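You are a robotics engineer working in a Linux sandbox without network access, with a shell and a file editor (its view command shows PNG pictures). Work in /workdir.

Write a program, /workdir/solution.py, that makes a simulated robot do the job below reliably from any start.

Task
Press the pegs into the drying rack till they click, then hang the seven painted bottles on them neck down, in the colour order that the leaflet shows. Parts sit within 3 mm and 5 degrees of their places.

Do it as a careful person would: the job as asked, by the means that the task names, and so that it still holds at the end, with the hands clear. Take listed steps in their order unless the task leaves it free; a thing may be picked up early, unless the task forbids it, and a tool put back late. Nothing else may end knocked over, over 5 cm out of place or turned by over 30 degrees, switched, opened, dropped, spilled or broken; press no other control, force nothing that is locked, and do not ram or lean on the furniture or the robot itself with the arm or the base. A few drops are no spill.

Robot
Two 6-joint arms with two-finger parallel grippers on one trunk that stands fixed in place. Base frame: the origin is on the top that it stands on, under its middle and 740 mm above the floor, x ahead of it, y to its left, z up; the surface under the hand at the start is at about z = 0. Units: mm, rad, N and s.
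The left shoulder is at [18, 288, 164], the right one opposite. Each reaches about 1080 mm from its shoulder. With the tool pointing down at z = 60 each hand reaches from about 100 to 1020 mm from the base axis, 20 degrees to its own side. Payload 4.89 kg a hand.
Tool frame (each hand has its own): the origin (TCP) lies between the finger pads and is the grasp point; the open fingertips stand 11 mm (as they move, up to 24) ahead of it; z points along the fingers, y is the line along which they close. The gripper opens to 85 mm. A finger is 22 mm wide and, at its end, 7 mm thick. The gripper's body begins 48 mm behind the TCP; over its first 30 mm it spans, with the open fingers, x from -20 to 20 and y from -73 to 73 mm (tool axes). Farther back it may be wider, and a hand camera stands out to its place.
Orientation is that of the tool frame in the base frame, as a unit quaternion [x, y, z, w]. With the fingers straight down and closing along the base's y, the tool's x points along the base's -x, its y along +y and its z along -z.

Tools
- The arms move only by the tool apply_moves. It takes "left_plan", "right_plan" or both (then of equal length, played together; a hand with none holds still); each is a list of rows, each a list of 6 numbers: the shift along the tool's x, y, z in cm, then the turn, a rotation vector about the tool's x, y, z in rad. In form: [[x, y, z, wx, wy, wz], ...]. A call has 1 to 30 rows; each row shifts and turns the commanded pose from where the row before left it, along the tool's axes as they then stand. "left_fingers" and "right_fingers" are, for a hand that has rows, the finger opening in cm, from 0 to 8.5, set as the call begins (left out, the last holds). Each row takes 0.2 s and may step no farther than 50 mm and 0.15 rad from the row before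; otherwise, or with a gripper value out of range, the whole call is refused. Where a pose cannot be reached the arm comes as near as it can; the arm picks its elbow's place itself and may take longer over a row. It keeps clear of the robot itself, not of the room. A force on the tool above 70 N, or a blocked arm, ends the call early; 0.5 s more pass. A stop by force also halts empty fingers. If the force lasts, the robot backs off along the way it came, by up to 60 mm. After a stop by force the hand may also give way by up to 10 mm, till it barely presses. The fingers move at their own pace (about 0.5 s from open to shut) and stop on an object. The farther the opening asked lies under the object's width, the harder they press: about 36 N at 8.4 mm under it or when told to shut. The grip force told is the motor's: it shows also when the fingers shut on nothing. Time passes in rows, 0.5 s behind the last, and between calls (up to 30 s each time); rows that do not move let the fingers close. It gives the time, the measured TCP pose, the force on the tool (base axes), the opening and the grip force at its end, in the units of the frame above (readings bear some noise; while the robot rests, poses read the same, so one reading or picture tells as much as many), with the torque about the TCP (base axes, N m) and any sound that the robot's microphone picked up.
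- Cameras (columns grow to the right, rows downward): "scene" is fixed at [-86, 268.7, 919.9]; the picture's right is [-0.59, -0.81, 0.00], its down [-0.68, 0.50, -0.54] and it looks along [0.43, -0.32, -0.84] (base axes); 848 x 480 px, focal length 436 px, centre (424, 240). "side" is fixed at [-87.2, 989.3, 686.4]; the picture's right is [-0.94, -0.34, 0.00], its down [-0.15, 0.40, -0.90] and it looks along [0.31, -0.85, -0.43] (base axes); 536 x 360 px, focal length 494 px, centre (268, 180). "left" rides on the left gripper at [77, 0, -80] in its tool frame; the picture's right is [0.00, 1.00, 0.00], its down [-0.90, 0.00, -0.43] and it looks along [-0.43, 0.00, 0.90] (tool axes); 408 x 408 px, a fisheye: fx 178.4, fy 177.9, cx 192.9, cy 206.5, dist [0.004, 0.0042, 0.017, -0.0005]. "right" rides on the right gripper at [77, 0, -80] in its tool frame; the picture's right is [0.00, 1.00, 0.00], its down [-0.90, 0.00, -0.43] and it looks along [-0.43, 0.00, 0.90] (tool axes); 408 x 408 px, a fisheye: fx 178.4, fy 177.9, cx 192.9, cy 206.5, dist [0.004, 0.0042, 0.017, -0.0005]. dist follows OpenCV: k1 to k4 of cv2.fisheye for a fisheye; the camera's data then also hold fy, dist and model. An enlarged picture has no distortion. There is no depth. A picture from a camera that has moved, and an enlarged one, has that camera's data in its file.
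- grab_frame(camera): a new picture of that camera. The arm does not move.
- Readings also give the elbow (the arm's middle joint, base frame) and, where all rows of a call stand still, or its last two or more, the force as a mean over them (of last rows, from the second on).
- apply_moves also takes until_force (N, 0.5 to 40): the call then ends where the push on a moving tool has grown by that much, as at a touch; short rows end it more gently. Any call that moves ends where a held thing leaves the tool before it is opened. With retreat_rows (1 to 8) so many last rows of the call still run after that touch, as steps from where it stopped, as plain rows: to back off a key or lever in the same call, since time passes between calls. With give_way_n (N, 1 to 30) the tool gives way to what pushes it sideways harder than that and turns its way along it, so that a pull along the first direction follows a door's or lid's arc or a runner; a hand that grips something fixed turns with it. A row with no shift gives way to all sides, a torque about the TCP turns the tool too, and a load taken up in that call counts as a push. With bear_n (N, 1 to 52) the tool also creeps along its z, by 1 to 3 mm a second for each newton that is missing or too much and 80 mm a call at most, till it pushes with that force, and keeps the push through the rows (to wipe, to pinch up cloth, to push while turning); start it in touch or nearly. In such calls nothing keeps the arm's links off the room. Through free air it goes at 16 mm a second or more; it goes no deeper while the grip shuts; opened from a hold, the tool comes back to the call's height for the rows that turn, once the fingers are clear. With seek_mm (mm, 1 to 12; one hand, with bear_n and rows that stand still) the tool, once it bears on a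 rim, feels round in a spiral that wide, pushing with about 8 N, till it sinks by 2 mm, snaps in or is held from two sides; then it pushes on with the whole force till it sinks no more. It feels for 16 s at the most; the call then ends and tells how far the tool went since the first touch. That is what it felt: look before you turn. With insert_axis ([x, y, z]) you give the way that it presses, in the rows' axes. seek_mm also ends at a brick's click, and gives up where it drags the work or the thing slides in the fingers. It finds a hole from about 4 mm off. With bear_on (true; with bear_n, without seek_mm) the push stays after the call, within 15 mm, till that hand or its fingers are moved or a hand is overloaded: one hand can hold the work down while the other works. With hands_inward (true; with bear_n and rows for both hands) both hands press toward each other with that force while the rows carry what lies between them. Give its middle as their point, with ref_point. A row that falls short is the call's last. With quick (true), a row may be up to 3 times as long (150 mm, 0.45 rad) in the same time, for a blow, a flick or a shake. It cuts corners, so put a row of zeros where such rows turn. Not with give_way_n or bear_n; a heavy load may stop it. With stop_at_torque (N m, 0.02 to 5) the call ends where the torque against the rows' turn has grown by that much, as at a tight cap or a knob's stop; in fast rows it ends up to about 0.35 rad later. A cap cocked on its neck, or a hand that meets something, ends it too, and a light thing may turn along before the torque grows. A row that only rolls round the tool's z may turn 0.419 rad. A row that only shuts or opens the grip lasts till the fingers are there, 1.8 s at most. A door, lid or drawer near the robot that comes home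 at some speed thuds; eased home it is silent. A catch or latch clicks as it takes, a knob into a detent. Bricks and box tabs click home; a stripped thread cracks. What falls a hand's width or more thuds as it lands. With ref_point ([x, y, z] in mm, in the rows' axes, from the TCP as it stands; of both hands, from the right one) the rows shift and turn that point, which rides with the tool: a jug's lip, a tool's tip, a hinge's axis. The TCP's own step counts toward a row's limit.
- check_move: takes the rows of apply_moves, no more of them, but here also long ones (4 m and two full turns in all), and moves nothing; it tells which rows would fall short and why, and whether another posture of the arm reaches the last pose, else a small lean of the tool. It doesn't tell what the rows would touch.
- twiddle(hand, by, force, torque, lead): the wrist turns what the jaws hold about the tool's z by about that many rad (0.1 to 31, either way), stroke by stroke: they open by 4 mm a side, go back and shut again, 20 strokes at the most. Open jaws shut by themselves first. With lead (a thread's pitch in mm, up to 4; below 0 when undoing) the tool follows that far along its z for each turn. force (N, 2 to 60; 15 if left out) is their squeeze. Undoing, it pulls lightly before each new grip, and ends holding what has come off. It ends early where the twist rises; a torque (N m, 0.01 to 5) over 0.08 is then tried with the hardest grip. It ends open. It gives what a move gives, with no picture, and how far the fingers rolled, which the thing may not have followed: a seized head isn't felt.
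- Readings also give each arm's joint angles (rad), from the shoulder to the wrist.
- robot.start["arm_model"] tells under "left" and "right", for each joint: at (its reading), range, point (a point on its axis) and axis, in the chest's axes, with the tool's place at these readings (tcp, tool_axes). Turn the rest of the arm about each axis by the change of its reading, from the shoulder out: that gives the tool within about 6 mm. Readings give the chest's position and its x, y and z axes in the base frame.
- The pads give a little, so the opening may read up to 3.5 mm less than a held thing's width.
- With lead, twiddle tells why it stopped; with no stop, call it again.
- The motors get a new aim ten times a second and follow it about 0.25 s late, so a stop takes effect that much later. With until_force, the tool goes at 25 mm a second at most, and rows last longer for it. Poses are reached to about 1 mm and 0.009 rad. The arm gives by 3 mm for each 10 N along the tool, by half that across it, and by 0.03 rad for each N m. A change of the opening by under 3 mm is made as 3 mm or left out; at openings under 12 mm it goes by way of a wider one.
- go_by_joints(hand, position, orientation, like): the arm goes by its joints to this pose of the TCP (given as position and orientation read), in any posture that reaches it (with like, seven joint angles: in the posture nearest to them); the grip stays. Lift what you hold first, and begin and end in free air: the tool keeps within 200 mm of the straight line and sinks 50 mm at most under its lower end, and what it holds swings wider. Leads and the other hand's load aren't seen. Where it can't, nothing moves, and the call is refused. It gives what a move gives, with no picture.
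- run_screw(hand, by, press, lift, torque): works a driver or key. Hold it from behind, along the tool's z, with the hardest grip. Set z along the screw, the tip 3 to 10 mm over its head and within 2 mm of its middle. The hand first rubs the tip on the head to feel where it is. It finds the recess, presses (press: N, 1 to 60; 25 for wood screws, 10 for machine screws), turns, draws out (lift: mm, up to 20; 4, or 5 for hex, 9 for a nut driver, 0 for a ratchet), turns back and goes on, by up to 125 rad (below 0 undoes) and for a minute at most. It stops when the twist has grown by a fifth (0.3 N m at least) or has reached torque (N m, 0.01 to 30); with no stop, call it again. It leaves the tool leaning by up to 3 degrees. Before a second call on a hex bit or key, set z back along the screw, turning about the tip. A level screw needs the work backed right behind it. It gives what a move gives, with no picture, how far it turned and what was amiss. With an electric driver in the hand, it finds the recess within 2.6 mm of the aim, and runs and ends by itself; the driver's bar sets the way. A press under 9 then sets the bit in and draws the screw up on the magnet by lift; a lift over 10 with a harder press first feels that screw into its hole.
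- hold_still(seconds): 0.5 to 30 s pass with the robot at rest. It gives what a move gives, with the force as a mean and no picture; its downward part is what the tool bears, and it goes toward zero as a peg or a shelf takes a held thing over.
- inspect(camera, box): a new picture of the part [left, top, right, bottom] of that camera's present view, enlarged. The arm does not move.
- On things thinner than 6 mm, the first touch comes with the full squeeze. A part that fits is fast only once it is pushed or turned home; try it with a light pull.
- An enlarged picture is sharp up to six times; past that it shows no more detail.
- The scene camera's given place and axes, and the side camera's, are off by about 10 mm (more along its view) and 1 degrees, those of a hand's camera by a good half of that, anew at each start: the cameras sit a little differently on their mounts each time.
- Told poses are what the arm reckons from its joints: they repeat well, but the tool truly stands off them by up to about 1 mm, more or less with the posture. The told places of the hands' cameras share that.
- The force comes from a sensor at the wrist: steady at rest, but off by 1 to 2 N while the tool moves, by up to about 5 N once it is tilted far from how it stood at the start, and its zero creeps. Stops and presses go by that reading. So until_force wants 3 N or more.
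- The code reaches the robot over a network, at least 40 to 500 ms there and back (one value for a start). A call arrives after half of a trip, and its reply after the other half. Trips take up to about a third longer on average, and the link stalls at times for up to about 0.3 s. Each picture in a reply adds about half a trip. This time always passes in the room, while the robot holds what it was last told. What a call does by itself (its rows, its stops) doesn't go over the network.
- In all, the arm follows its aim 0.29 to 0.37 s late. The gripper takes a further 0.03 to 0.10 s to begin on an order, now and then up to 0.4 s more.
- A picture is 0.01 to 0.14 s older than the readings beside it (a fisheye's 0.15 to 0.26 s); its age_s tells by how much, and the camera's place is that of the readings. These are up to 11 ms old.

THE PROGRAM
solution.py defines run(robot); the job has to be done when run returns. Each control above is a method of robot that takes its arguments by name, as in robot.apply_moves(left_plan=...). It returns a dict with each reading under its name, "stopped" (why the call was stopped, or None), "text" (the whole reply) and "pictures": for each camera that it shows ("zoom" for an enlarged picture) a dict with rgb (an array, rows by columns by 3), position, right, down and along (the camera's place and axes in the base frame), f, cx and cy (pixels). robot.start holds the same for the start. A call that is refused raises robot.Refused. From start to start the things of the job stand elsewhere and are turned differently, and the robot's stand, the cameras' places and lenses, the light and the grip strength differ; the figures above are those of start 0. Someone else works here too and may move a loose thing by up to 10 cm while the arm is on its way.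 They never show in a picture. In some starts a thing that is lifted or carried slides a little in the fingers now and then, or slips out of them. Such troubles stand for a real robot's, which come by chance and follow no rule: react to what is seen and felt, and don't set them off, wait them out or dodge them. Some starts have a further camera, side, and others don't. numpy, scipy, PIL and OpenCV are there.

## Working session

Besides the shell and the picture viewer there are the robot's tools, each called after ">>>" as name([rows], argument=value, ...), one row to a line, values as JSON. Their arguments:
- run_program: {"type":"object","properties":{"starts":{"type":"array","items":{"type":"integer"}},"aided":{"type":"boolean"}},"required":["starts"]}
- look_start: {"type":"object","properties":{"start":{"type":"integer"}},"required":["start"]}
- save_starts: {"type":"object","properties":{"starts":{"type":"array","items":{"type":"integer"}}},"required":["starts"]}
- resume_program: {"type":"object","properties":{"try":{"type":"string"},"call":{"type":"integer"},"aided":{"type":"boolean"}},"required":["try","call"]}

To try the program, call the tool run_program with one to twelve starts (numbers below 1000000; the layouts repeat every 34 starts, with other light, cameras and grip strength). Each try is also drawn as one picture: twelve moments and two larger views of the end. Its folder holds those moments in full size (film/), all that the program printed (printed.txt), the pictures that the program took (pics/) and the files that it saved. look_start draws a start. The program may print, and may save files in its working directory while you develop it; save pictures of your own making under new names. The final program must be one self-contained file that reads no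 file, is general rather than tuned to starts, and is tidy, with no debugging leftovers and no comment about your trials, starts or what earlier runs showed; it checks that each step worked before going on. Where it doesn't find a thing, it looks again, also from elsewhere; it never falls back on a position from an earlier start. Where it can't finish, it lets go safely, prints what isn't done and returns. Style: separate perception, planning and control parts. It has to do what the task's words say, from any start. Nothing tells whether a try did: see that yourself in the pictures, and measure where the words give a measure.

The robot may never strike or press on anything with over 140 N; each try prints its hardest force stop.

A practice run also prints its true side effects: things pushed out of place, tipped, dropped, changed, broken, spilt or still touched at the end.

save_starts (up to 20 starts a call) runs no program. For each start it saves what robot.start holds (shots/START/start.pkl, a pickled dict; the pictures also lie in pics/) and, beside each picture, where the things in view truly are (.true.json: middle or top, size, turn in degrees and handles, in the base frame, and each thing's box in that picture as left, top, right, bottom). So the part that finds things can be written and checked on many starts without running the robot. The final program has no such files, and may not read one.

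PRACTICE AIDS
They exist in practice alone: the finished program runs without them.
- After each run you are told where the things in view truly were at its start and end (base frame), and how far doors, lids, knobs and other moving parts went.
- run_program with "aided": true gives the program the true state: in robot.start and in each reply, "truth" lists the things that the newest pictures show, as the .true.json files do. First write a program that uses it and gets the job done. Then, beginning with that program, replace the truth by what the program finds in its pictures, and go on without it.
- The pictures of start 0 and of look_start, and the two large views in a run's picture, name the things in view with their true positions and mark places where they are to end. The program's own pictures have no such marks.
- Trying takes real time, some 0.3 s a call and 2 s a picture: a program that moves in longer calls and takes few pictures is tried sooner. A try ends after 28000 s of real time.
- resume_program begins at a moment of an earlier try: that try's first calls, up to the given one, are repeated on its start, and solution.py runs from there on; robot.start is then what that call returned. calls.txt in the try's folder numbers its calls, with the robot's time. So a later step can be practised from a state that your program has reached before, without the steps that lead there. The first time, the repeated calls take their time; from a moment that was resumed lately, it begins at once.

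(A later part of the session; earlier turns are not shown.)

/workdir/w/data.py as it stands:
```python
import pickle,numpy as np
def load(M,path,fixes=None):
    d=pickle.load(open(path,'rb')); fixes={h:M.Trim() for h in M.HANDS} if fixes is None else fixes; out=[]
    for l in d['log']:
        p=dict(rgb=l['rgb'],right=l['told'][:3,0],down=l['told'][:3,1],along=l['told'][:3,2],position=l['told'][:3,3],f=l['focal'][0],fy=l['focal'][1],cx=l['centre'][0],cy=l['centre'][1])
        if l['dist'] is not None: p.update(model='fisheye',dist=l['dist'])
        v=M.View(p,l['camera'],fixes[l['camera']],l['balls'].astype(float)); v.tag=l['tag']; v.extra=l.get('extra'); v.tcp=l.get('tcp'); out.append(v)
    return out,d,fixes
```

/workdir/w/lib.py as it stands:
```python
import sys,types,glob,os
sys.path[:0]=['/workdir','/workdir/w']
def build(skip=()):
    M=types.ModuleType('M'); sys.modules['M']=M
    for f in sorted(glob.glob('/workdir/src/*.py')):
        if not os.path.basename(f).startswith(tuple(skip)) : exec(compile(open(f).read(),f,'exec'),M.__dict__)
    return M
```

```bash
cd /workdir; cat src/j_job.py src/e_control.py src/f_mover.py
```

```text
# ======================================================================================
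# The job
# ======================================================================================

class Job:
    """Does the steps in the leaflet's order, and gets over what goes wrong on the way."""

    MOST_SETBACKS, TRIES = 14, 4

    def __init__(self, robot):
        self.rig, self.bench = Rig(robot), Bench()
        self.mover = Mover(self.rig, self.bench)
        self.scout = Scout(self.rig, self.mover, self.bench)
        self.handler = Handler(self.rig, self.mover, self.scout, self.bench)
        self.stale, self.doubtful, self.rehung = False, set(), Counter()

    def holders(self):
        return [hand for hand in HANDS if self.rig.load[hand] is not None]

    def goals(self):
        """By place, what is to go into the rack next: first all pegs, the long ones ahead, then the bottles."""
        bench, places = self.bench, range(len(HOLES))
        return ({index: bench.seated_peg(index) for index in places if index not in bench.pegs}
                or {index: bench.hung_bottle(index) for index in places if index not in bench.bottles})

    def next_errand(self):
        rig, bench = self.rig, self.bench
        for index, goal in self.goals().items():
            parts = [part for part in bench.loose if (part.shape, part.colour) == (goal.shape, goal.colour)]
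            errand = choose_errand(goal, parts, rig.arms, {hand: rig.joints(hand) for hand in HANDS}, self.mover.room())
            if errand:
                return index, errand
        for arm in rig.arms.values():
            arm.failed.clear()
        raise Moved("no part that is wanted next is in reach")

    def deliver(self, index, errand):
        """Get the held part into its place; if that keeps failing, set it down."""
        handler, mount = self.handler, errand.mount
        for _ in range(self.TRIES):
            try:
                if self.rig.load[mount.hand] is None:
                    handler.pass_on(errand.pick.hand, mount.grip, mount.raised)
                return (handler.plant_peg if errand.part.shape in PEGS else handler.hang_bottle)(mount.hand, index)
            except Trouble as trouble:
                if not self.holders():
                    self.doubtful.add(index)
                    raise
                print(f"Trying again: {trouble}.")
        raise Trouble(f"the {errand.part} does not get to its place")

    def take_stock(self):
        """After a mishap: see whether a part has ended up in its place, and find the loose ones afresh."""
        bench = self.bench
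        self.clear_hands()
        views = self.scout.look_at_rack() if self.doubtful else []
        for index in self.doubtful:
            if index not in bench.pegs:
                for peg in standing_pegs(views, bench.seated_peg(index).foot[None]):
                    bench.pegs[index] = replace(peg, shape=PEG_FOR[index], foot=peg.foot + 6 * Z)
            elif index in bench.clicked and index not in bench.bottles and self.scout.hanging_at(views, index):
                bench.bottles[index] = bench.hung_bottle(index)
        self.doubtful.clear()
        self.scout.search()
        self.stale = False

    def check_bottles(self):
        """Tell whether every bottle is seen to hang right. One that does not is to be hung anew."""
        bench, views = self.bench, self.scout.look_at_rack()
        if not views:
            raise Blocked("no camera gets a sight of the rack")
        hanging = {index: self.scout.hanging_at(views, index) for index in bench.bottles}
        for index, seen in hanging.items():
            goal = bench.hung_bottle(index)
            if seen is None:
                del bench.bottles[index]
                self.stale = True
                self.doubtful.add(index)
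            elif self.rehung[index] < 2 and (norm((seen.middle - goal.middle)[:2]) > 2.6 or angle_between(seen.axis, goal.axis) > 0.07):
                self.rehung[index] += 1
                bench.loose.append(replace(seen, colour=bench.bottles.pop(index).colour))
        return len(bench.bottles) == len(HOLES)

    def advance(self):
        """Do the next step. Tells whether the job is done."""
        bench = self.bench
        for hand in self.holders():
            self.handler.set_down(hand)
        if self.stale:
            self.take_stock()
        self.mover.limit_pans()
        for index in bench.pegs.keys() - bench.clicked:
            self.handler.press_peg(index)
        if not self.goals():
            return self.check_bottles()
        index, errand = self.next_errand()
        self.handler.take(errand.part, errand.pick)
        self.mover.limit_pans()
        self.deliver(index, errand)
        return False

    def work(self):
        self.scout.survey()
        for _ in range(self.MOST_SETBACKS):
            try:
                while not self.advance():
                    pass
                return
            except Trouble as trouble:
                print(f"Setback: {trouble}.")
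                self.stale |= isinstance(trouble, (Dropped, Moved))
        raise Trouble("there were too many setbacks")

    def clear_hands(self):
        for hand in HANDS:
            self.mover.rise(hand, 330)

    def wind_up(self):
        """Set down what is still held, take the hands away, and tell what is not done."""
        try:
            for hand in self.holders():
                self.handler.set_down(hand)
            self.clear_hands()
        except Trouble as trouble:
            print(f"The hands are not clear: {trouble}.")
        undone = [f"the {shape.name} for place {index + 1} is not pressed home"
                  for index, shape in enumerate(PEG_FOR) if index not in self.bench.clicked]
        undone += [f"the {shape.name} for place {index + 1} is not hung"
                   for index, shape in enumerate(BOTTLE_FOR) if index not in self.bench.bottles]
        print("Not done: " + "; ".join(undone) + "." if undone else "All pegs are pressed home and all bottles hang.")


def run(robot):
    job = Job(robot)
    try:
        job.work()
    except Trouble as trouble:
        print(f"Stopping: {trouble}.")
    job.wind_up()


# ======================================================================================
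# Control: moves, grips and pictures
# ======================================================================================

class Dropped(Trouble):
    """What a hand held has left it."""


class Blocked(Trouble):
    """An arm finds no way to where it is wanted."""


class Moved(Trouble):
    """Something is not where it was seen before."""


def other_hand(hand):
    return HANDS[1 - HANDS.index(hand)]


def eased_shares(length):
    """Shares of a move that is so many full rows long, reached row by row with a soft start and end."""
    count = 1
    while True:
        index = np.arange(count)
        speed = np.minimum(np.minimum(0.35 * (index + 1), 0.09 * (count - index) ** 1.7), 1)
        if speed.sum() >= length:
            return np.cumsum(speed) / speed.sum()
        count += 1


class Rig:
    """The robot's controls in terms of poses and postures, with the newest readings."""

    ROW_SHIFT, ROW_TURN, ROW_JOINT, MOST_ROWS = 44.0, 0.135, 0.16, 30

    def __init__(self, robot):
        self.robot, self.state = robot, robot.start
        chest = np.array(self.state["chest position"])
        self.arms = {hand: Arm(self.state["arm_model"][hand], chest) for hand in HANDS}
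        self.aim = {hand: self.pose(hand) for hand in HANDS}
        self.load = {hand: None for hand in HANDS}
        self.trims = {hand: Trim() for hand in HANDS}
        self.lens = {hand: View(self.state["pictures"][hand], hand, Trim(), NO_BALLS) for hand in HANDS}
        self.told_mount = {hand: np.linalg.inv(self.pose(hand)) @ self.lens[hand].told for hand in HANDS}

    def pose(self, hand):
        pose = np.eye(4)
        pose[:3, :3] = Rotation.from_quat(self.state[hand + "_orientation"]).as_matrix()
        pose[:3, 3] = self.state[hand + "_position"]
        return pose

    def joints(self, hand):
        return np.array(self.state[hand + "_joint angles"])[Arm.MOVING]

    def gap(self, hand):
        return self.state[hand + "_finger_gap"]

    def force(self, hand):
        return np.array(self.state.get(hand + "_mean force", self.state[hand + "_wrist_force"]))

    def mount(self, hand):
        """The pose of the hand's camera in its tool frame."""
        return self.told_mount[hand] @ self.trims[hand].mount

    def bulk(self, hand):
        return Bulk(self.arms[hand], np.clip(self.gap(hand), 0, 85), self.load[hand])

    def balls(self, hand):
        return self.bulk(hand).balls(self.joints(hand))

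    def held(self, hand):
        """The hand's load where it is in the room."""
        return self.load[hand].moved(self.pose(hand))

    def rows(self, hand, poses):
        poses = [self.aim[hand]] + list(poses)
        return [(step_between(a, b) * [0.1, 0.1, 0.1, 1, 1, 1]).tolist() for a, b in zip(poses, poses[1:])]

    def play(self, hand, poses, gap=None, **options):
        """One call through these poses. Returns why it stopped early, or None."""
        if gap is not None:
            options[hand + "_fingers"] = float(np.clip(gap, 0, 85)) / 10
        try:
            self.state = self.robot.apply_moves(**{hand + "_plan": self.rows(hand, poses)}, **options)
        except self.robot.Refused as refusal:
            raise Blocked(f"a move was refused: {refusal}") from None
        stopped = self.state["stopped"]
        self.aim[hand] = self.pose(hand) if stopped else poses[-1]
        return stopped

    def run_along(self, hand, pose_at, length, rest, gap=None):
        """Play a move, given as a function of its share done, that is so many full rows long. After rows of rest the
        arm has settled, and its next move is reckoned from where it is measured to be."""
        pieces = int(length / (self.MOST_ROWS - 8 - rest)) + 1
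        for piece in range(pieces):
            poses = [pose_at((piece + share) / pieces) for share in eased_shares(length / pieces)]
            stopped = self.play(hand, poses + poses[-1:] * (rest if piece == pieces - 1 else 0), gap)
            if stopped:
                return stopped
        if rest:
            self.aim[hand] = self.pose(hand)
        return None

    def would_reach(self, hand, way):
        """Ask the robot whether it would go through these postures without falling short."""
        done = np.r_[0, np.cumsum(travel(way[:-1], way[1:]) + 1e-6)]
        shares = np.linspace(0, done[-1], self.MOST_ROWS + 1)[1:]
        poses = self.arms[hand].pose(np.stack([np.interp(shares, done, joint) for joint in np.transpose(way)], 1))
        try:
            return "fall short" not in self.robot.check_move(**{hand + "_plan": self.rows(hand, poses)})["text"]
        except self.robot.Refused:
            return False

    def follow(self, hand, way, gap=None, pace=1.0):
        """Go through these postures. Returns why it stopped early, or None."""
        arm = self.arms[hand]
        dense = np.concatenate([np.linspace(a, b, 40)[1:] for a, b in zip(way, way[1:])])
        dense = np.r_[[way[0]], dense]
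        poses = arm.pose(dense)
        turns = Rotation.from_matrix(poses[:-1, :3, :3].transpose(0, 2, 1) @ poses[1:, :3, :3]).magnitude()
        effort = np.max([norm(np.diff(poses[:, :3, 3], axis=0)) / self.ROW_SHIFT, turns / self.ROW_TURN,
                         np.abs(np.diff(dense, axis=0)).max(1) / self.ROW_JOINT], 0) / pace + 1e-9
        done = np.r_[0, np.cumsum(effort)]

        def pose_at(share):
            return arm.pose([np.interp(share * done[-1], done, joint) for joint in dense.T])

        return self.run_along(hand, pose_at, done[-1], 1, gap)

    def slide(self, hand, goal, speed=120.0, gap=None, rest=1):
        """Go straight to a pose, at most so many mm a second. Returns why it stopped early, or None."""
        start = self.aim[hand]
        step = step_between(start, goal)
        length = max(norm(step[:3]) / min(0.2 * speed, self.ROW_SHIFT), norm(step[3:]) / (0.7 * self.ROW_TURN))
        return self.run_along(hand, lambda share: start @ pose_from_vector(share * step), length, rest, gap)

    def feel(self, hand, goal, force, step=4.0):
        """Go slowly and straight toward a pose till the push has grown by that force. Returns why it stopped, or None."""
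        start = self.aim[hand]
        way = step_between(start, goal)
        count = int(np.clip(np.ceil(norm(way[:3]) / step), 1, self.MOST_ROWS))
        return self.play(hand, [start @ pose_from_vector(way * (i + 1) / count) for i in range(count)], until_force=force)

    def press(self, hand, force, seconds):
        """Push along the fingers with that force. Tells whether something was heard to snap in."""
        self.play(hand, [self.aim[hand]] * round(seconds / 0.2), bear_n=force)
        self.aim[hand] = backed_off(self.pose(hand), -0.3 * norm(self.force(hand)))
        return any(sound in self.state["text"].partition("heard")[2] for sound in ("snap", "click"))

    def set_gap(self, hand, gap):
        self.play(hand, [self.aim[hand]] * 3, gap)
        return self.gap(hand)

    def swing(self, hand, q):
        """Go to a posture by the joints, which may pass singular postures."""
        pose = self.arms[hand].pose(q)
        self.state = self.robot.go_by_joints(hand=hand, position=pose[:3, 3].tolist(), like=np.insert(q, 2, 0).tolist(),
                                             orientation=Rotation.from_matrix(pose[:3, :3]).as_quat().tolist())
        self.aim[hand] = self.pose(hand)

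    def view_of(self, picture, camera):
        balls = np.concatenate([self.balls(hand) for hand in HANDS])
        return View(picture, camera, self.trims[camera], np.r_[balls[balls[:, 4] != LOAD, :4], TRUNK])

    def picture(self, camera):
        return self.view_of(self.robot.grab_frame(camera=camera)["pictures"][camera], camera)

    def close_up(self, hand, points, border=10.0):
        """An enlarged picture by a hand's camera that holds these points and so many mm around them."""
        lens, camera = self.lens[hand], self.pose(hand) @ self.mount(hand)
        points = np.atleast_2d(points)
        pixels = lens.project(points, camera)
        pad = (border * lens.focal[0] / norm(points - camera[:3, 3]))[:, None]
        low, high = (pixels - pad).min(0), (pixels + pad).max(0)
        middle, half = np.clip((low + high) / 2, 50, lens.size - 50), np.clip((high - low) / 2, 22, 125)
        box = np.r_[np.maximum(middle - half, 0), np.minimum(middle + half, lens.size)].round().astype(int).tolist()
        return self.view_of(self.robot.inspect(camera=hand, box=box)["pictures"]["zoom"], hand)


class Mover:
    """Takes the arms through the room, one at a time; the other one makes way where it has to."""

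    def __init__(self, rig, bench):
        self.rig, self.bench = rig, bench

    def room(self, hand=None):
        """The room as it is known now; for a hand, with the other arm where it stands."""
        return Room(self.bench.parts, self.bench.obstacles(), hand and self.rig.balls(other_hand(hand)))

    def limit_pans(self):
        """Keep the shoulders off the parts that stand near them."""
        for hand, arm in self.rig.arms.items():
            arm.pans = free_pans(self.rig.bulk(hand), self.rig.joints(hand), self.bench.parts)

    def guard_shoulders(self):
        """While it is not known where the parts are, keep the shoulders from swinging any farther over the table."""
        for hand, arm in self.rig.arms.items():
            arm.pans = (max(min(self.rig.joints(hand)[0], 0) - 0.02, arm.pans[0]), arm.pans[1])

    def check(self, stopped=None):
        for holder, load in self.rig.load.items():
            if load is not None and self.rig.gap(holder) < 4:
                self.rig.load[holder] = None
                raise Dropped(f"the {load} has left the {holder} hand")
        if stopped:
            raise Moved(f"a move was stopped: {stopped}")

    def travel(self, hand, goal, later=(), gap=None):
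        """Go to a posture if there is a free way to it and on through the later ones, and tell whether there was."""
        rig = self.rig
        for caution in (0, 25):
            way = find_way(rig.bulk(hand), rig.joints(hand), goal, replace(self.room(hand), caution=caution))
            if way is None:
                return False
            if rig.would_reach(hand, np.array([*way, *later])):
                break
        else:
            return False
        self.check(rig.follow(hand, way, gap, pace=1.0 if rig.load[hand] is None else 0.8))
        miss = step_between(rig.pose(hand), rig.arms[hand].pose(goal))
        if norm(miss[:3]) > 8 or norm(miss[3:]) > 0.04:
            rig.arms[hand].failed.append(goal)
            raise Blocked(f"the {hand} arm fell short of its goal")
        return True

    def make_way(self, hand, postures, anyway=False):
        """Park the other arm if it stands in the way of this one's postures."""
        rig, other = self.rig, other_hand(hand)
        centres, bulk = rig.bulk(hand).centres(postures), rig.bulk(other)
        swept = np.c_[centres.reshape(-1, 3), np.tile(rig.bulk(hand).radius, len(centres))]

        def apart(q):
            return ball_gaps(bulk.centres(q)[:, Bulk.FOOT:], bulk.radius[Bulk.FOOT:], swept[:, :3], swept[:, 3]).min(1)

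        if apart(rig.joints(other))[0] > 55 and not anyway:
            return
        places = parking_postures(np.clip(rig.joints(other)[5], -2, 2))
        places = places[slack(bulk, places, self.room(other), PASSING) >= 0]
        for q in sorted(places, key=lambda q: travel(rig.joints(other), q) - 12 * min(apart(q)[0], 120)):
            if self.travel(other, q):
                return

    def go(self, hand, goal, later=(), gap=None):
        """Go to a posture; the other arm also makes way for the later postures."""
        rig = self.rig
        passed = [*np.linspace(rig.joints(hand), goal, 6)[2:], *later]
        for anyway in (False, True):
            self.make_way(hand, passed, anyway)
            if self.travel(hand, goal, later, gap):
                return
        rig.arms[hand].failed.append(goal)
        raise Blocked(f"there is no free way for the {hand} arm")

    def rise(self, hand, height):
        """Lift the hand straight up to that height, or as near to it as the arm reaches."""
        rig = self.rig
        start = rig.aim[hand]
        poses = [shifted(start, up * Z) for up in np.linspace(height - start[2, 3], 0, 8, endpoint=False) if up > 0]
        for pose in poses:
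            if rig.arms[hand].ease(rig.arms[hand].joints(pose)) >= 0:
                return self.check(rig.slide(hand, pose, 200, rest=0))

    def unfold(self, hand):
        """Bring an arm that stands in a posture of another kind into the elbow-up one."""
        rig = self.rig
        for goal in parking_postures(0.0)[[7, 9, 11]]:
            if rig.arms[hand].ease(rig.joints(hand)) >= 0:
                return
            way = find_way(rig.bulk(hand), rig.joints(hand), goal, self.room(hand), singular_too=True) or []
            try:
                for a, b in zip(way, way[1:]):
                    for q in np.linspace(a, b, int(travel(a, b) / 350) + 2)[1:]:
                        rig.swing(hand, q)
            except rig.robot.Refused:
                continue

    def look_from(self, hands, target, distances, leans, merit=None):
        """Aim the camera of one of these hands at the target, from where the merit of the sight less the way there
        is highest. The merit is a function of the tool poses and the lines of sight. Returns the hand, or None."""
        rig, options = self.rig, []
        for hand in hands:
            poses, lines = sight_poses(rig.mount(hand), target, distances, leans)
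            q = rig.arms[hand].joints(poses)
            worth = -travel(rig.joints(hand), q) + (0 if merit is None else merit(poses, lines))
            worth += 400 * np.minimum(rig.arms[hand].ease(q), 0.25)
            options += [(worth[i], hand, q[i]) for i in np.flatnonzero((rig.arms[hand].ease(q) >= 0) & np.isfinite(worth))]
        room, bulks, failures = self.room(), {hand: rig.bulk(hand) for hand in hands}, 0
        for _, hand, q in sorted(options, key=lambda option: -option[0]):
            balls = bulks[hand].balls(q)
            eye = (rig.arms[hand].pose(q) @ rig.mount(hand))[:3, 3]
            if slack(bulks[hand], q, room, PASSING)[0] < 0 or hidden(eye, target, balls[balls[:, 4] < BODY]):
                continue
            try:
                self.go(hand, q)
                return hand
            except Blocked:
                failures += 1
                if failures > 2:
                    break
        return None
```

```bash
cd /workdir; cat src/d2_grips.py src/d3_choice.py; cat w/dev.py w/ds.py
```

```text
# ======================================================================================
# Planning: grips, and how the hands get at a part and pass it on
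# ======================================================================================

@dataclass(frozen=True)
class Grip:
    """A way to hold a part: the part in the tool's frame, the height at which the pads meet it, and a cost."""

    load: Part
    height: float
    cost: float

    @property
    def width(self):
        return 2 * self.load.shape.radius_at(self.height)


def grips(shape, height, depth, tilts, cost=0.0):
    """Grips with that height of the part so far ahead of the TCP. A tilt is the angle from the tool's z to the
    part's axis; each further one costs more."""
    made = []
    for rank, tilt in enumerate(np.radians(tilts)):
        for side in (1, -1)[:2 if abs(np.sin(tilt)) > 0.01 else 1]:
            axis = np.array([side * np.sin(tilt), 0, np.cos(tilt)])
            made.append(Grip(Part(shape, depth * Z - height * axis, axis), height, cost + 250 * rank))
    return made


def end_grips(shape):
    """Grips at the top of a peg or the neck of a bottle."""
    if shape in PEGS:
        return grips(shape, shape.length - 22, 2, (180, 165, 150, 135))
    return grips(shape, shape.length - 9, 12 if shape is MINI else 8, (180, 165, 150, 135))


def side_grips(shape):
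    """Grips for a part that lies; they leave the end free by which it is mounted."""
    if shape in PEGS:
        return grips(shape, 45, 19.5, (90,))
    return (grips(shape, 0.46 * shape.length, 7, (110, 90, 130, 78))
            + grips(shape, shape.length - 10, 12, (110, 90, 130), 400) + grips(shape, shape.length - 10, 19, (90,), 900))


def mounting_grips(shape):
    """Grips with which a part is put into the rack or on its peg."""
    return end_grips(shape) if shape in PEGS else grips(shape, 16, 5, (0, 15, 30))


def picking_grips(part):
    if part.lying:
        return side_grips(part.shape)
    return end_grips(part.shape) if part.axis[2] > 0 else mounting_grips(part.shape)


def holding_poses(load, foot, axis, count):
    """Tool poses, spread around the axis, that have the load there. The first one closes level. Takes arrays too."""
    level = np.cross(Z, axis)
    level = unit(np.where(norm(level)[..., None] < 0.05, Y - axis[..., 1:2] * axis, level))
    turns = (np.arange(count) * 2 * np.pi / count).reshape((count,) + (1,) * np.ndim(axis))
    frames = pose_of(foot, np.cos(turns) * level + np.sin(turns) * np.cross(axis, level), axis)
    return frames @ np.linalg.inv(pose_of(load.foot, Y, load.axis))


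def nearest_holding_pose(pose, load, part):
    """The tool pose that has the load where the part is, turned as little as can be from the given pose."""
    turn = Rotation.align_vectors(part.axis, pose[:3, :3] @ load.axis)[0].as_matrix() @ pose[:3, :3]
    return pose_of(part.foot - turn @ load.foot, turn[:, 0], turn[:, 2])


def backed_off(pose, distance):
    return shifted(pose, -distance * pose[..., :3, 2])


def slack_along(bulk, stops, room, target=None):
    """The slack of straight moves, given as an array of stops by moves of tool poses, and the postures at the stops."""
    q = bulk.arm.joints(np.array(stops))
    spare = np.where((bulk.arm.ease(q) >= 0).all(0) & (np.abs(np.diff(q, axis=0)) < 0.6).all((0, 2)), 1e3, -1e3)
    for postures in q:
        free = spare >= 0
        spare[free] = np.minimum(spare[free], slack(bulk, postures[free], room, WORKING, target))
    return spare, q


def strain(arm, q):
    """A cost for nearness to joint limits, to singular postures and to those that have failed."""
    return 1500 * np.maximum(0.35 - arm.ease(q), 0) + sum(1500 * np.exp(-(travel(q, bad) / 130) ** 2) for bad in arm.failed)


@dataclass
class Reach:
    """How a hand gets at a place: its pose there, the lift that takes the part away, and the arm's postures when
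    backed off empty and when raised laden."""

    hand: str
    grip: Grip
    opening: float
    pose: np.ndarray
    lift: np.ndarray
    clear: np.ndarray
    raised: np.ndarray
    cost: float


BACK_OFF, CARRY_HEIGHT = 75.0, 220.0


def reaches(hand, arm, part, choices, plays, room):
    """The free reaches for a part with these grips. A play tells how far each finger stands off the part; the
    first one that has room is used."""
    lowest = min(part.foot[2], part.end[2])
    found, lift = [], (CARRY_HEIGHT - lowest) * Z
    if part.lying:
        room = replace(room, floor=lowest - part.shape.radius)
        if norm(part.middle) < 190:
            lift += 0.25 * lift[2] * unit(part.middle * [1, 1, 0])
    for grip in choices:
        poses = holding_poses(grip.load, part.foot, part.axis, 36 if part.lying else 24)
        poses = poses[(poses[:, 2, 2] < -0.5) & (np.abs(poses[:, 2, 1]) < 0.55)]
        spare, up = slack_along(Bulk(arm, grip.width, grip.load),
                                [shifted(poses, share * lift) for share in (0, 0.15, 0.4, 0.7, 1)], room)
        poses, up = poses[spare >= 0], up[:, spare >= 0]
        for rank, (one, two) in enumerate(plays):
            aside = shifted(poses, poses[:, :3, 1] * (one - two) / 2)
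            opening = grip.width + one + two
            spare, back = slack_along(Bulk(arm, opening), [backed_off(aside, share * BACK_OFF) for share in (0, 0.2, 0.5, 1)],
                                      room, part)
            cost = (grip.cost + 120 * rank + 45 * np.maximum(8 - spare, 0) + strain(arm, np.r_[up, back]).max(0)
                    + 900 * np.abs(poses[:, 2, 1]) * part.lying)
            found += [Reach(hand, grip, opening, aside[i], lift, back[-1, i], up[-1, i], cost[i])
                      for i in np.flatnonzero(spare >= 0)]
            poses, up = poses[spare < 3], up[:, spare < 3]
    return found


def plays_for(part):
    """How far the two fingers may stand off a loose part as they come, the best first."""
    if part.shape in PEGS:
        return (9, 9), (5, 5)
    return ((15, 15), (9, 9), (5, 5)) + (((7, 1), (1, 7)) if part.lying else ())


MOUNTING_PLAYS = ((4, 4),)
PASSING_PLAY = 9.0


PRESS_HOVER = 30.0


def press_postures(arm, peg, roll, room):
    """Costs and postures from which the shut fingertips come straight down on a peg; roll is the tool's present x."""
    turns = np.arctan2(roll[1], roll[0]) + np.arange(12) * np.pi / 6
    for lean in (0.0, 0.15):
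        downs = np.array([np.sin(lean) * heading(turn) - np.cos(lean) * Z for turn in turns[::2 if lean else 12]])
        poses = backed_off(pose_of(peg.end, heading(turns)[:, None], downs).reshape(-1, 4, 4), fingertip_reach(0))
        spare, q = slack_along(Bulk(arm, 0), [backed_off(poses, PRESS_HOVER), backed_off(poses, -15)], room)
        if (spare >= 0).any():
            return [(5000 * lean + strain(arm, q[0, i]), q[0, i]) for i in np.flatnonzero(spare >= 0)]
    return []


@dataclass
class Meeting:
    """Postures for passing a part on: the giver's and the taker's, each at the part and backed off from it."""

    giving: np.ndarray
    leaving: np.ndarray
    taking: np.ndarray
    clear: np.ndarray


def sphere_points(count):
    index = np.arange(count) + 0.5
    height = 1 - 2 * index / count
    return heading(2.39996 * index) * np.sqrt(1 - height ** 2)[:, None] + height[:, None] * Z


def meetings(giver, load, taker, grip, near, room):
    """Yields meetings of two hands, the handiest first. Giver and taker are their bulks; near holds a posture for
    each that it comes from or goes on to."""
    middles = np.array(list(itertools.product((300, 380, 460), (-240, -120, 0, 120, 240), (330, 400, 480))), float)
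    middles, axes = (a.reshape(-1, 3) for a in np.broadcast_arrays(middles[:, None], sphere_points(90)))
    feet = middles - axes * load.shape.length / 2
    costs, poses = [], []
    for bulk, held, posture in zip((giver, taker), (load, grip.load), near):
        poses.append(holding_poses(held, feet, axes, 12))
        q = bulk.arm.joints(poses[-1])
        high = backed_off(poses[-1], bulk.arm.hand + 40)[..., 2, 3] > 200
        cost = 0.5 * travel(posture, q) + 2 * strain(bulk.arm, q) + 0.7 * middles[:, 2]
        costs.append(np.where(high & (bulk.arm.ease(q) > 0.05), cost, np.inf))
    total, emptied = costs[0].min(0) + costs[1].min(0), Bulk(giver.arm, giver.gap + PASSING_PLAY)
    for index in np.argsort(total)[:min(150, np.isfinite(total).sum())]:
        part = Part(load.shape, feet[index], axes[index])
        ways = np.array([[backed_off(one[:, index], share * BACK_OFF) for share in (0, 0.5, 1)] for one in poses])
        giving, taking = giver.arm.joints(ways[0]), taker.arm.joints(ways[1])
        free = [np.isfinite(cost[:, index]) & np.all([slack(bulk, stop, room, PASSING) >= 0 for stop in q[::2]], 0)
                for cost, bulk, q in zip(costs, (giver, taker), (giving, taking))]
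        for i in sorted(np.flatnonzero(free[0]), key=lambda i: costs[0][i, index])[:4 if free[1].any() else 0]:
            spare, _ = slack_along(taker, ways[1], replace(room, other=emptied.balls(giving[0, i])), part)
            cost = np.where(free[1] & (spare >= 0), costs[1][:, index] + 40 * np.maximum(8 - spare, 0), np.inf)
            k = np.argmin(cost)
            if np.isfinite(cost[k]):
                beside = replace(room, other=taker.balls(taking[0, k]))
                if slack_along(emptied, ways[0][:, [i]], beside)[0][0] >= 0:
                    yield Meeting(giving[0, i], giving[-1, i], taking[0, k], taking[-1, k])
                    break


@dataclass
class Errand:
    """How a loose part gets to its place in the rack: the reach that takes it and the one that mounts it."""

    part: Part
    pick: Reach
    mount: Reach


def choose_errand(goal, parts, arms, postures, room):
    """The handiest errand that brings one of these parts to the goal, or None."""

    def options(part, choices, plays):
        best = {}
        for hand in HANDS:
            for reach in reaches(hand, arms[hand], part, choices, plays, room.without(part)):
                reach.cost += 0.15 * travel(postures[hand], reach.clear)
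                best[hand, reach.grip] = min(reach, best.get((hand, reach.grip), reach), key=lambda one: one.cost)
        return best.values()

    mounts, errands, hopeless = options(goal, mounting_grips(goal.shape), MOUNTING_PLAYS), [], set()
    for part in parts if mounts else []:
        picks = options(part, picking_grips(part), plays_for(part))
        for pick, mount in itertools.product(picks, mounts):
            direct = np.allclose(pick.grip.load.foot, mount.grip.load.foot)
            if direct == (pick.hand == mount.hand) and (direct or abs(pick.grip.height - mount.grip.height) > 25):
                errands.append(Errand(part, pick, mount))
    for errand in sorted(errands, key=lambda errand: errand.pick.cost + errand.mount.cost):
        pick, mount = errand.pick, errand.mount
        if pick.hand == mount.hand:
            return errand
        kind = (pick.hand, *pick.grip.load.foot.round(), *mount.grip.load.foot.round())
        if kind not in hopeless:
            giver = Bulk(arms[pick.hand], pick.grip.width, pick.grip.load)
            taker = Bulk(arms[mount.hand], mount.grip.width + 2 * PASSING_PLAY)
            if next(meetings(giver, pick.grip.load, taker, mount.grip, (pick.raised, mount.raised), room), None):
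                return errand
            hopeless.add(kind)
    return None


# ---- development logging ----
import pickle,contextlib,traceback,sys,time
_run=run
def run(robot):
    LOG=[]; J=[]; np.set_printoptions(suppress=True,precision=1,linewidth=250)
    def T(): return round(J[0].rig.state['time'])
    ji=Job.__init__
    def init(s,r): ji(s,r); J.append(s)
    Job.__init__=init
    vo=Rig.view_of
    def view_of(s,pic,cam):
        v=vo(s,pic,cam); f=sys._getframe(); names=[]
        while f: names.append(f.f_code.co_name); f=f.f_back
        tag=[n for n in names if n in('overview','trim_cameras','read_leaflet','second_look','confirm','measure_load','sight_place','look_at_rack')]
        tag={'overview':'tile','trim_cameras':'cal','measure_load':'load'}.get(tag[0],tag[0]) if tag else ''
        LOG.append(dict(tag=tag,camera=cam,rgb=v.rgb,told=v.told,focal=v.focal,centre=v.centre,dist=v.dist,balls=v.balls.astype(np.float32),tcp=s.pose(cam),tcps={h:s.pose(h) for h in HANDS},time=s.state['time'],gap=s.gap(cam),
            held={h:(p.shape.name,p.foot,p.axis) for h in HANDS if s.load[h] is not None for p in [s.held(h)]},
            parts=[(p.shape.name,p.foot,p.axis,p.colour) for p in J[0].bench.parts],truth=s.last_truth))
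        return v
    Rig.view_of=view_of; Rig.last_truth=None
    class R:
        def __getattr__(s,k):
            f=getattr(robot,k)
            if k not in('inspect','grab_frame'): return f
            def g(**a):
                r=f(**a); Rig.last_truth=r.get('truth'); return r
            return g
    def near(p):
        ts=[t for t in Rig.last_truth or [] if t['name']==p.shape.name]
        if not ts: return ''
        t=min(ts,key=lambda t:norm(t['centre']-p.middle)); return f" err {p.middle-t['centre']} tilt {np.degrees(angle_between(p.axis,Z)):.1f}/{t['tilt']}"
    def wrap(owner,name,say):
        f=owner[name] if isinstance(owner,dict) else getattr(owner,name)
        def g(*a,**k):
            r=f(*a,**k); m=say(r,*a,**k)
            if m: print(T(),name,m)
            return r
        owner.__setitem__(name,g) if isinstance(owner,dict) else setattr(owner,name,g)
    G=globals(); last={}
    wrap(G,'refit',lambda r,*a,**k:last.update(fit=r[1]))
    wrap(G,'fit_outline',lambda r,*a,**k:last.update(out=r))
    cs=lambda f:f'c{f.clarity:.2f}/{f.seen:.1f}'
    wrap(G,'calibrate',lambda r,*a:f'{r[0][:3,3]} {np.degrees(np.arctan2(r[0][1,0],r[0][0,0])):.2f} {r[1]}')
    wrap(G,'fit_load',lambda r,V,p,t:f'{len(V)} {cs(r[1])} foot {(r[0].foot-p.foot)@t[:3,:3]} end {(r[0].end-p.end)@t[:3,:3]}'+near(r[0]))
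    wrap(Scout,'search',lambda r,s,*a:f'{s.bench.order} missing {[(k[0].name,k[1]) for k in s.bench.missing()]} '+str([(str(p),p.middle.round().tolist(),'L'*int(p.lying)) for p in s.bench.loose if p.shape in BOTTLES or p.lying]))
    wrap(Scout,'confirm',lambda r,s,h,p:f'{cs(last["fit"])} {r.middle-p.middle}'+near(r))
    wrap(Scout,'sight_place',lambda r,s,h,i:f'{cs(last["out"])} {r@s.rig.pose(h)[:3,:3]}')
    wrap(Scout,'hanging_at',lambda r,s,V,i:f'{i} {cs(last["fit"])} '+(f'{r} {r.middle-s.bench.hung_bottle(i).middle}'+near(r) if r else 'none'))
    wrap(Job,'next_errand',lambda r,s:f'==== {r[0]} {r[1].part} {r[1].part.middle.round()} {r[1].pick.hand} {r[1].pick.grip.height:.0f} {r[1].pick.grip.load.axis} > {r[1].mount.hand} {r[1].mount.grip.load.axis}')
    wrap(Rig,'feel',lambda r,s,h,g,f,**k:f'short {(g[:3,3]-s.pose(h)[:3,3])@g[:3,:3]} F {s.force(h)}' if r else '')
    wrap(Rig,'press',lambda r,s,h,*a:f'{r} z {s.pose(h)[2,3]-24:.1f} F {s.force(h)}')
    with open('out.txt','w',buffering=1) as f, contextlib.redirect_stdout(f):
        try: _run(R())
        except Exception: traceback.print_exc(file=f)
        print('END',T())
    B=J[0].bench
    pickle.dump(dict(log=LOG,rack=B.rack,plan=B.plan,slots=B.slots,order=B.order,trims={h:(t.mount,t.tint) for h,t in J[0].rig.trims.items()}),open('log.pkl','wb'))
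    print('\n'.join(l[:160] for l in open('out.txt').read().split('\n') if l and not l[0].isdigit())[-900:])
from lib import *
import data,numpy as np,cv2,mont,time,pickle,os,truth
np.set_printoptions(suppress=True,precision=2,linewidth=220)
RUNS=[f'011_start{s}' for s in (40,42,47,51,55,64,67,37,34,48,36,61)]+[f'009_start{s}' for s in (12,8,6,0,14,22)]
def true_rack(M,th):
    P=np.array([t['centre'] for t in th if 'peg' in t['name']])
    return M.pose_of([280 if P[:,0].mean()>430 else 230,round((P[:,1].max()-126+340-15)/50)*50+15,28.],M.X,M.Z)
def get(M,run,cal=True):
    V,d,fx=data.load(M,f'/workdir/runs/{run}/log.pkl')
    for v,l in zip(V,d['log']): v.l=l
    if cal:
        f=f'/workdir/runs/{run}/fix.pkl'
        if os.path.exists(f):
            for h,m in pickle.load(open(f,'rb')).items(): fx[h].mount=m; fx[h].tint=M.rack_tint([v for v in V if v.tag=='cal' and v.camera==h],true_rack(M,d['truth']))
    return V,d,fx

def truth_parts(M,th):
    src=open('/workdir/w/task_truth.py').read(); exec(src[:src.index('class Scout')],M.__dict__)
    return [p for p in map(M.part_of,th) if p is not None]
def draw(M,v,parts,col=(0,255,0),im=None):
    im=v.rgb[...,::-1].copy() if im is None else im
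    for p in parts:
        if not v.holds(v.project(p.point(np.linspace(0,p.shape.length,4)))).any(): continue
        tr=M.Trace(v,*M.part_outline(p,v.eye),np.zeros((0,4)))
        for q in v.project(tr.points): cv2.circle(im,tuple(int(x) for x in q.round()),1,col,-1)
    return im
```

```bash
cd /workdir; cat src/d1_plan.py
```

```text
# ======================================================================================
# Planning: the arms' kinematics and bulk, the room, and ways through it
# ======================================================================================

class Arm:
    """Kinematics of one arm. A joint vector holds its six moving joints; arrays of them work too. Pans is the range
    that its first joint is kept to, and failed lists the postures in which a step has not worked."""

    MOVING = [0, 1, 3, 4, 5, 6]

    def __init__(self, model, chest):
        points, axes = np.array(model["point"]), np.array(model["axis"])
        self.base = points[0] + chest
        self.sense = np.sign(axes[0][2])
        self.limits = np.array(model["range"])[self.MOVING]
        inward = self.sense * axes[1]
        self.offsets = (points[[1, 3, 5]] - points[0]) @ inward
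        self.pans, self.failed = tuple(self.limits[0]), []
        self.upper = norm(np.cross(points[3] - points[1], inward))
        self.fore = norm(np.cross(points[4] - points[3], inward))
        self.wrist = abs(dot(points[6] - points[5], axes[5]))
        self.hand = abs(dot(model["tcp"] - points[5], axes[6]))

    def skeleton(self, q):
        """The shoulder's axis, the elbow and wrist in the arm's plane, the wrist link's way, and the tool's pose."""
        q = np.asarray(q, float)
        ahead = heading(self.sense * q[..., 0])
        inward = self.sense * np.cross(Z, ahead)

        def leaning(angle):
            return np.sin(angle)[..., None] * ahead + np.cos(angle)[..., None] * Z

        pitch = q[..., 1] + q[..., 2] - q[..., 3]
        elbow = self.base + self.upper * leaning(q[..., 1])
        wrist = elbow + self.fore * leaning(q[..., 1] + q[..., 2])
        link = leaning(pitch + np.pi / 2)
        z = -leaning(pitch) * np.sin(q[..., 4:5]) + inward * np.cos(q[..., 4:5])
        x = -link * np.cos(q[..., 5:6]) - self.sense * np.cross(z, link) * np.sin(q[..., 5:6])
        tcp = wrist + self.offsets[2] * inward + self.wrist * link + self.hand * z
        return inward, elbow, wrist, link, pose_of(tcp, x, z)

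    def pose(self, q):
        return self.skeleton(q)[-1]

    def joints(self, pose):
        """The elbow-up joint angles for a pose of the tool, with NaN where it is out of reach."""
        x, z = pose[..., :3, 0], pose[..., :3, 2]
        centre = pose[..., :3, 3] - self.hand * z - self.base
        with np.errstate(invalid="ignore"):
            pan = np.arctan2(centre[..., 1], centre[..., 0])
            pan = pan - self.sense * np.arcsin(self.offsets[2] / norm(centre[..., :2]))
            ahead = heading(pan)
            bend = np.arccos(np.clip(self.sense * dot(z, np.cross(Z, ahead)), -1, 1))
            pitch = np.arctan2(-dot(z, ahead), -z[..., 2])
            link = np.cos(pitch)[..., None] * ahead - np.sin(pitch)[..., None] * Z
            wrist = centre - self.wrist * link
            out, up = dot(wrist, ahead), wrist[..., 2]
            elbow = np.arccos((out ** 2 + up ** 2 - self.upper ** 2 - self.fore ** 2) / (2 * self.upper * self.fore))
            lift = np.arctan2(out, up) - np.arctan2(self.fore * np.sin(elbow), self.upper + self.fore * np.cos(elbow))
            roll = np.arctan2(-self.sense * dot(x, np.cross(z, link)), -dot(x, link))
            q = np.stack([self.sense * pan, lift, elbow, lift + elbow - pitch, bend, roll], -1)
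            middle = self.limits.mean(1)
            return (q - middle + np.pi) % (2 * np.pi) - np.pi + middle

    def ease(self, q):
        """How far (rad, roughly) a posture is from joint limits and singular postures; below 0 it is of no use."""
        q = np.asarray(q, float)
        out = (self.upper * np.sin(q[..., 1]) + self.fore * np.sin(q[..., 1] + q[..., 2])
               + self.wrist * np.cos(q[..., 1] + q[..., 2] - q[..., 3]))
        limits = np.minimum(q - self.limits[:, 0], self.limits[:, 1] - q).min(-1) - 0.06
        worst = np.min([limits, q[..., 2] - 0.3, q[..., 4] - 0.3, np.pi - 0.3 - q[..., 4], (out - 90) / 150], 0)
        return np.where((q[..., 0] >= self.pans[0]) & (q[..., 0] <= self.pans[1]), np.nan_to_num(worst, nan=-1.0), -1.0)


MOUNT, UPPER, FORE, WRIST, BODY, FINGER, LOAD = range(7)


def fingertip_reach(gap):
    """How far the fingertips stand ahead of the TCP at that opening."""
    return min(24.0, np.sqrt(57.2 ** 2 - (gap / 2 - 4.5) ** 2) - 32)


def hand_balls(gap, load=None):
    """Balls (x, y, z, radius, group) in the tool's frame that stand for the gripper and what it holds."""
    tip, half = fingertip_reach(gap), gap / 2
    balls = [(0, 0, z, 42, BODY) for z in (-125, -155, -185, -215, -245, -268)]
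    balls += [(84, 0, -102, 21, BODY), (55, 0, -117, 11, BODY), (-42, 0, -99, 21, BODY), (-42, 0, -116, 21, BODY)]
    for side in (-1, 1):
        balls += [(0, side * 11, -68, 21, BODY), (0, side * 22, -88, 25, BODY)]
        knuckle, heel = np.array([half + 20, tip - 56]), np.array([54 + gap / 9, -64 - gap / 4])
        for share in (0, 0.5, 1):
            y, z = knuckle + share * (heel - knuckle)
            balls += [(x, side * y, z, 13, BODY) for x in (-8, 8)]
        balls += [(x, side * (half + 7), tip - 47, 9, BODY) for x in (-7, 7)]
        balls += [(x, side * (half + 3.5), tip - 3.5, 3.6, FINGER) for x in (-7.5, 0, 7.5)]
        balls += [(x, side * (half + 6.5), tip - back, 6.6, FINGER) for x in (-5, 5) for back in (12, 22, 32)]
    if load is not None:
        for height in np.linspace(6, load.shape.length - 6, 9):
            balls.append((*load.point(height), max(load.shape.radius_at(height) + 1, 8), LOAD))
    return np.array(balls, float)


class Bulk:
    """One arm with its hand as a set of balls."""

    FOOT = 4

    def __init__(self, arm, gap, load=None):
        self.arm, self.gap, self.hand = arm, gap, hand_balls(gap, load)
        shoulder, elbow, wrist = arm.offsets
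        # Each row: share of the upper arm, of the forearm, mm inward, along the wrist link, up, ahead, radius, group.
        links = [(0, 0, 0, 0, up, 0, radius, MOUNT) for up, radius in ((-150, 78), (-100, 63), (-50, 63), (5, 66))]
        links += [(0, 0, inward, 0, 0, 0, 62, MOUNT) for inward in np.linspace(50, shoulder + 12, 5)]
        links += [(0, 0, inward, 0, -28, ahead, 44, MOUNT) for inward in shoulder + np.array([-70, -35, -5, 25])
                  for ahead in (-32, 32)]
        links += [(share, 0, shoulder, 0, 0, 0, 58 if share < 0.2 else 51, UPPER) for share in np.linspace(0.1, 0.9, 9)]
        links += [(1, 0, inward, 0, 0, 0, 65, UPPER) for inward in np.linspace(elbow + 15, shoulder + 15, 4)]
        links += [(1, share, elbow, 0, 0, 0, 56 if share < 0.2 else 44, FORE) for share in np.linspace(0.1, 0.9, 9)]
        links += [(1, 1, inward, 0, 0, 0, 46, FORE) for inward in np.linspace(elbow - 20, wrist - 45, 4)]
        links += [(1, 1, wrist, along, 0, 0, 46, WRIST) for along in (-22, 15, 52)]
        self.links = np.array(links, float)
        self.radius = np.r_[self.links[:, 6], self.hand[:, 3]]
        self.group = np.r_[self.links[:, 7], self.hand[:, 4]].astype(int)

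    def centres(self, q):
        """The balls' middles, as an array of postures by balls by 3."""
        inward, elbow, wrist, link, pose = self.arm.skeleton(np.atleast_2d(q))
        ways = np.stack([elbow - self.arm.base, wrist - elbow, inward, link, np.broadcast_to(Z, link.shape),
                         self.arm.sense * np.cross(inward, Z)], 1)
        hand = self.hand[:, :3] @ pose[:, :3, :3].transpose(0, 2, 1) + pose[:, None, :3, 3]
        return np.concatenate([self.arm.base + self.links[:, :6] @ ways, hand], 1)

    def balls(self, q):
        """The balls (x, y, z, radius, group) in one posture."""
        return np.c_[self.centres(q)[0], self.radius, self.group]


def ball_gaps(centres, radius, others, other_radius):
    """For each ball of the first set, the gap to the nearest ball of the second."""
    squares = dot(centres, centres)[..., None] + dot(others, others)[..., None, :]
    squares = squares - 2 * centres @ np.swapaxes(others, -1, -2)
    return (np.sqrt(np.maximum(squares, 0)) - other_radius).min(-1) - radius


def corner_distance(excess):
    """Signed distance to a box-like solid, from how far a point lies beyond each pair of its faces."""
    return norm(np.maximum(excess, 0)) + np.minimum(excess.max(-1), 0)


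def box_distance(points, pose, half):
    return corner_distance(np.abs((points - pose[:3, 3]) @ pose[:3, :3]) - half)


def part_distance(points, part):
    offset = points - part.foot
    height = offset @ part.axis
    aside = np.sqrt(np.maximum(dot(offset, offset) - height ** 2, 0)) - part.shape.radius_at(height)
    return corner_distance(np.stack([aside, np.abs(height - part.shape.length / 2) - part.shape.length / 2], -1))


TRUNK = np.array([(0, 0, 25, 55), (0, 0, 75, 50), (25, 0, 100, 36), (-60, 0, 105, 52)]
                 + [(62, y, 100, 20) for y in (-15, 0, 15)]
                 + [(-0.31 * up, 0, 110 + up, min(30 + up / 20, 42)) for up in range(0, 800, 35)], float)
CLUTTER_TOP, BOTTLE_TOP = 105.0, 150.0


@dataclass
class Room:
    """What an arm has to keep off besides the table: parts, boxes (pose, half size) and the other arm's balls.
    Caution is a further margin from the robot itself."""

    parts: list
    boxes: list
    other: np.ndarray = None
    floor: float = 0.0
    caution: float = 0.0

    def without(self, *parts):
        return replace(self, parts=[part for part in self.parts if part not in parts])

    def distance(self, points):
        distance = points[..., 2] - self.floor
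        for pose, half in self.boxes:
            distance = np.minimum(distance, box_distance(points, pose, half))
        for part in self.parts:
            near = norm(points - part.middle) < 200
            distance[near] = np.minimum(distance[near], part_distance(points[near], part))
        return distance


# The room that each group of balls is to have around it: in passing, and on the straight last stretch to a part.
PASSING = np.array([3.0, 25, 25, 25, 22, 22, 20])
WORKING = np.array([2.0, 12, 12, 12, 4, 0.5, -1e3])


def ball_slack(bulk, centres, room, margins, target=None):
    """How many mm each ball has to spare beyond its margin; below 0 it is too near to something.

    The target is a part that the fingers may touch, but not the rest of the hand."""
    radius, group = bulk.radius, bulk.group
    spare = room.distance(centres) - radius - margins[group]
    spare[:, group == MOUNT] = 1e3
    shoulder = np.flatnonzero(group == MOUNT)[Bulk.FOOT:]
    spare[:, shoulder] = Room(room.parts, []).distance(centres[:, shoulder]) - radius[shoulder] - margins[MOUNT]

    def limit(chosen, gaps):
        spare[:, chosen] = np.minimum(spare[:, chosen], gaps)

    def keep_apart(chosen, others, other_radius):
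        limit(chosen, ball_gaps(centres[:, chosen], radius[chosen], others, other_radius) - room.caution)

    high = (group > UPPER) & (group < BODY) if margins is WORKING else group > UPPER
    limit(high, centres[:, high, 2] - radius[high] - (CLUTTER_TOP if margins is WORKING else BOTTLE_TOP))
    if target is not None:
        body = group == BODY
        limit(body, part_distance(centres[:, body], target) - radius[body] + 1)
    inner, fore = group <= UPPER, group == FORE
    keep_apart(group >= WRIST, centres[:, inner], radius[inner] + 26)
    keep_apart((group >= BODY) & (radius < 40), centres[:, fore], radius[fore] + 10)
    keep_apart((group > MOUNT) & (margins[group] > 0), TRUNK[:, :3], TRUNK[:, 3] + 12)
    keep_apart(group >= WRIST, centres[0, :Bulk.FOOT] * [1, -1, 1], radius[:Bulk.FOOT] + 42)
    if room.other is not None:
        of_links = room.other[:, 4] < BODY
        keep_apart((group > MOUNT) & (group < BODY), room.other[:, :3], room.other[:, 3] + 42)
        keep_apart((group >= BODY) & (margins[group] > 0), room.other[:, :3],
                   room.other[:, 3] + np.where(of_links, 42, margins[BODY] + 2))
    return spare


def slack(bulk, q, room, margins, target=None):
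    """For each posture, the least that any ball has to spare; a posture of no use gets far less than 0."""
    q = np.atleast_2d(q)
    usable = bulk.arm.ease(q) >= 0
    spare = np.full(len(q), -1e3)
    if usable.any():
        spare[usable] = ball_slack(bulk, bulk.centres(q[usable]), room, margins, target).min(1)
    return spare


def free_pans(bulk, q, parts):
    """How far an arm may pan each way from this posture before its low shoulder comes too near to a part."""
    shoulder, ends = np.flatnonzero(bulk.group == MOUNT)[Bulk.FOOT:], []
    for limit in bulk.arm.limits[0]:
        postures = np.tile(q, (150, 1))
        postures[:, 0] = np.linspace(q[0], limit, 150)
        gaps = (Room(parts, []).distance(bulk.centres(postures)[:, shoulder]) - bulk.radius[shoulder]).min(1)
        blocked = np.r_[gaps[1:] < min(PASSING[MOUNT], gaps[0] - 0.2), True]
        ends.append(postures[np.argmax(blocked), 0] + 0.005 * np.sign(limit))
    return tuple(ends)


JOINT_REACH = np.array([700.0, 700, 550, 380, 330, 130])


def travel(a, b):
    """Roughly how far, in mm, the hand moves between two postures."""
    return norm((np.asarray(b) - a) * JOINT_REACH)


def find_way(bulk, start, goal, room, singular_too=False):
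    """Postures from start to goal such that the straight joint moves between them are free, or None."""
    arm, random = bulk.arm, np.random.default_rng(0)
    end_centres = bulk.centres([start, goal])
    end_lack = np.minimum(ball_slack(bulk, end_centres, room, PASSING) - 1, 0)
    least_ease = -np.inf if singular_too else min(arm.ease(start), arm.ease(goal), 0) - 0.01

    def free(a, b):
        q = np.linspace(a, b, int(travel(a, b) / 25) + 2)
        if arm.ease(q).min() < least_ease:
            return False
        for offset in range(min(3, len(q))):
            centres = bulk.centres(q[offset::3])
            # A ball that is tight for room at an end of the way may stay so while it is near that end.
            nearness = np.clip(2 - norm(centres[:, None] - end_centres) / 70, 0, 1)
            if (ball_slack(bulk, centres, room, PASSING) < (end_lack * nearness).min(1)).any():
                return False
        return True

    def shortened(way):
        for _ in range(2):
            dense = np.concatenate([np.linspace(a, b, 4)[:-1] for a, b in zip(way, way[1:])] + [way[-1:]])
            way, at = [dense[0]], 0
            while at < len(dense) - 1:
                at = next(i for i in range(len(dense) - 1, at, -1) if i == at + 1 or free(dense[at], dense[i]))
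                way.append(dense[at])
            way = way[::-1]
        return way

    if free(start, goal):
        return [start, goal]
    trees = [[np.array(start)]], [[np.array(goal)]]
    for attempt in range(500):
        grown, other = trees[attempt % 2], trees[1 - attempt % 2]
        sample = start + random.random() * (goal - start) + random.normal(0, 0.25 + attempt / 500, 6)
        sample = np.clip(sample, arm.limits[:, 0] + 0.1, arm.limits[:, 1] - 0.1)
        branch = min(grown, key=lambda way: travel(way[-1], sample))
        sample = branch[-1] + (sample - branch[-1]) * min(1, 400 / travel(branch[-1], sample))
        if free(branch[-1], sample):
            grown.append(branch + [sample])
            meeting = min(other, key=lambda way: travel(way[-1], sample))
            if free(sample, meeting[-1]):
                way = grown[-1] + meeting[::-1]
                return shortened(way[::-1] if attempt % 2 else way)
    return None


def parking_postures(roll):
    """Postures with the hand high up and pointing down, in which an arm may wait."""
    return np.array([(pan, lift, elbow, lift + elbow, np.pi / 2, roll) for pan in (-0.9, -0.5, -0.2, 0.05, 0.5, 1.0)
                     for lift, elbow in ((-0.3, 1.65), (-0.3, 1.2))])


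def sight_poses(mount, target, distances, leans, bearings=8, rolls=12):
    """Tool poses whose camera has the target a little above its picture's middle, clear of the fingers.

    A lean is the angle between the line of sight and straight down."""
    sights = np.array([(distance, lean, bearing, roll) for distance in distances for lean in leans
                       for bearing in np.arange(bearings if lean else 1) * 2 * np.pi / bearings
                       for roll in np.arange(rolls) * 2 * np.pi / rolls])
    distance, lean, bearing, roll = sights.T
    line = np.sin(lean)[:, None] * heading(bearing) - np.cos(lean)[:, None] * Z
    cameras = pose_of(target - distance[:, None] * line, heading(roll), line)
    return cameras @ pose_from_vector([0, 0, 0, -0.2, 0, 0]) @ np.linalg.inv(mount), line
```

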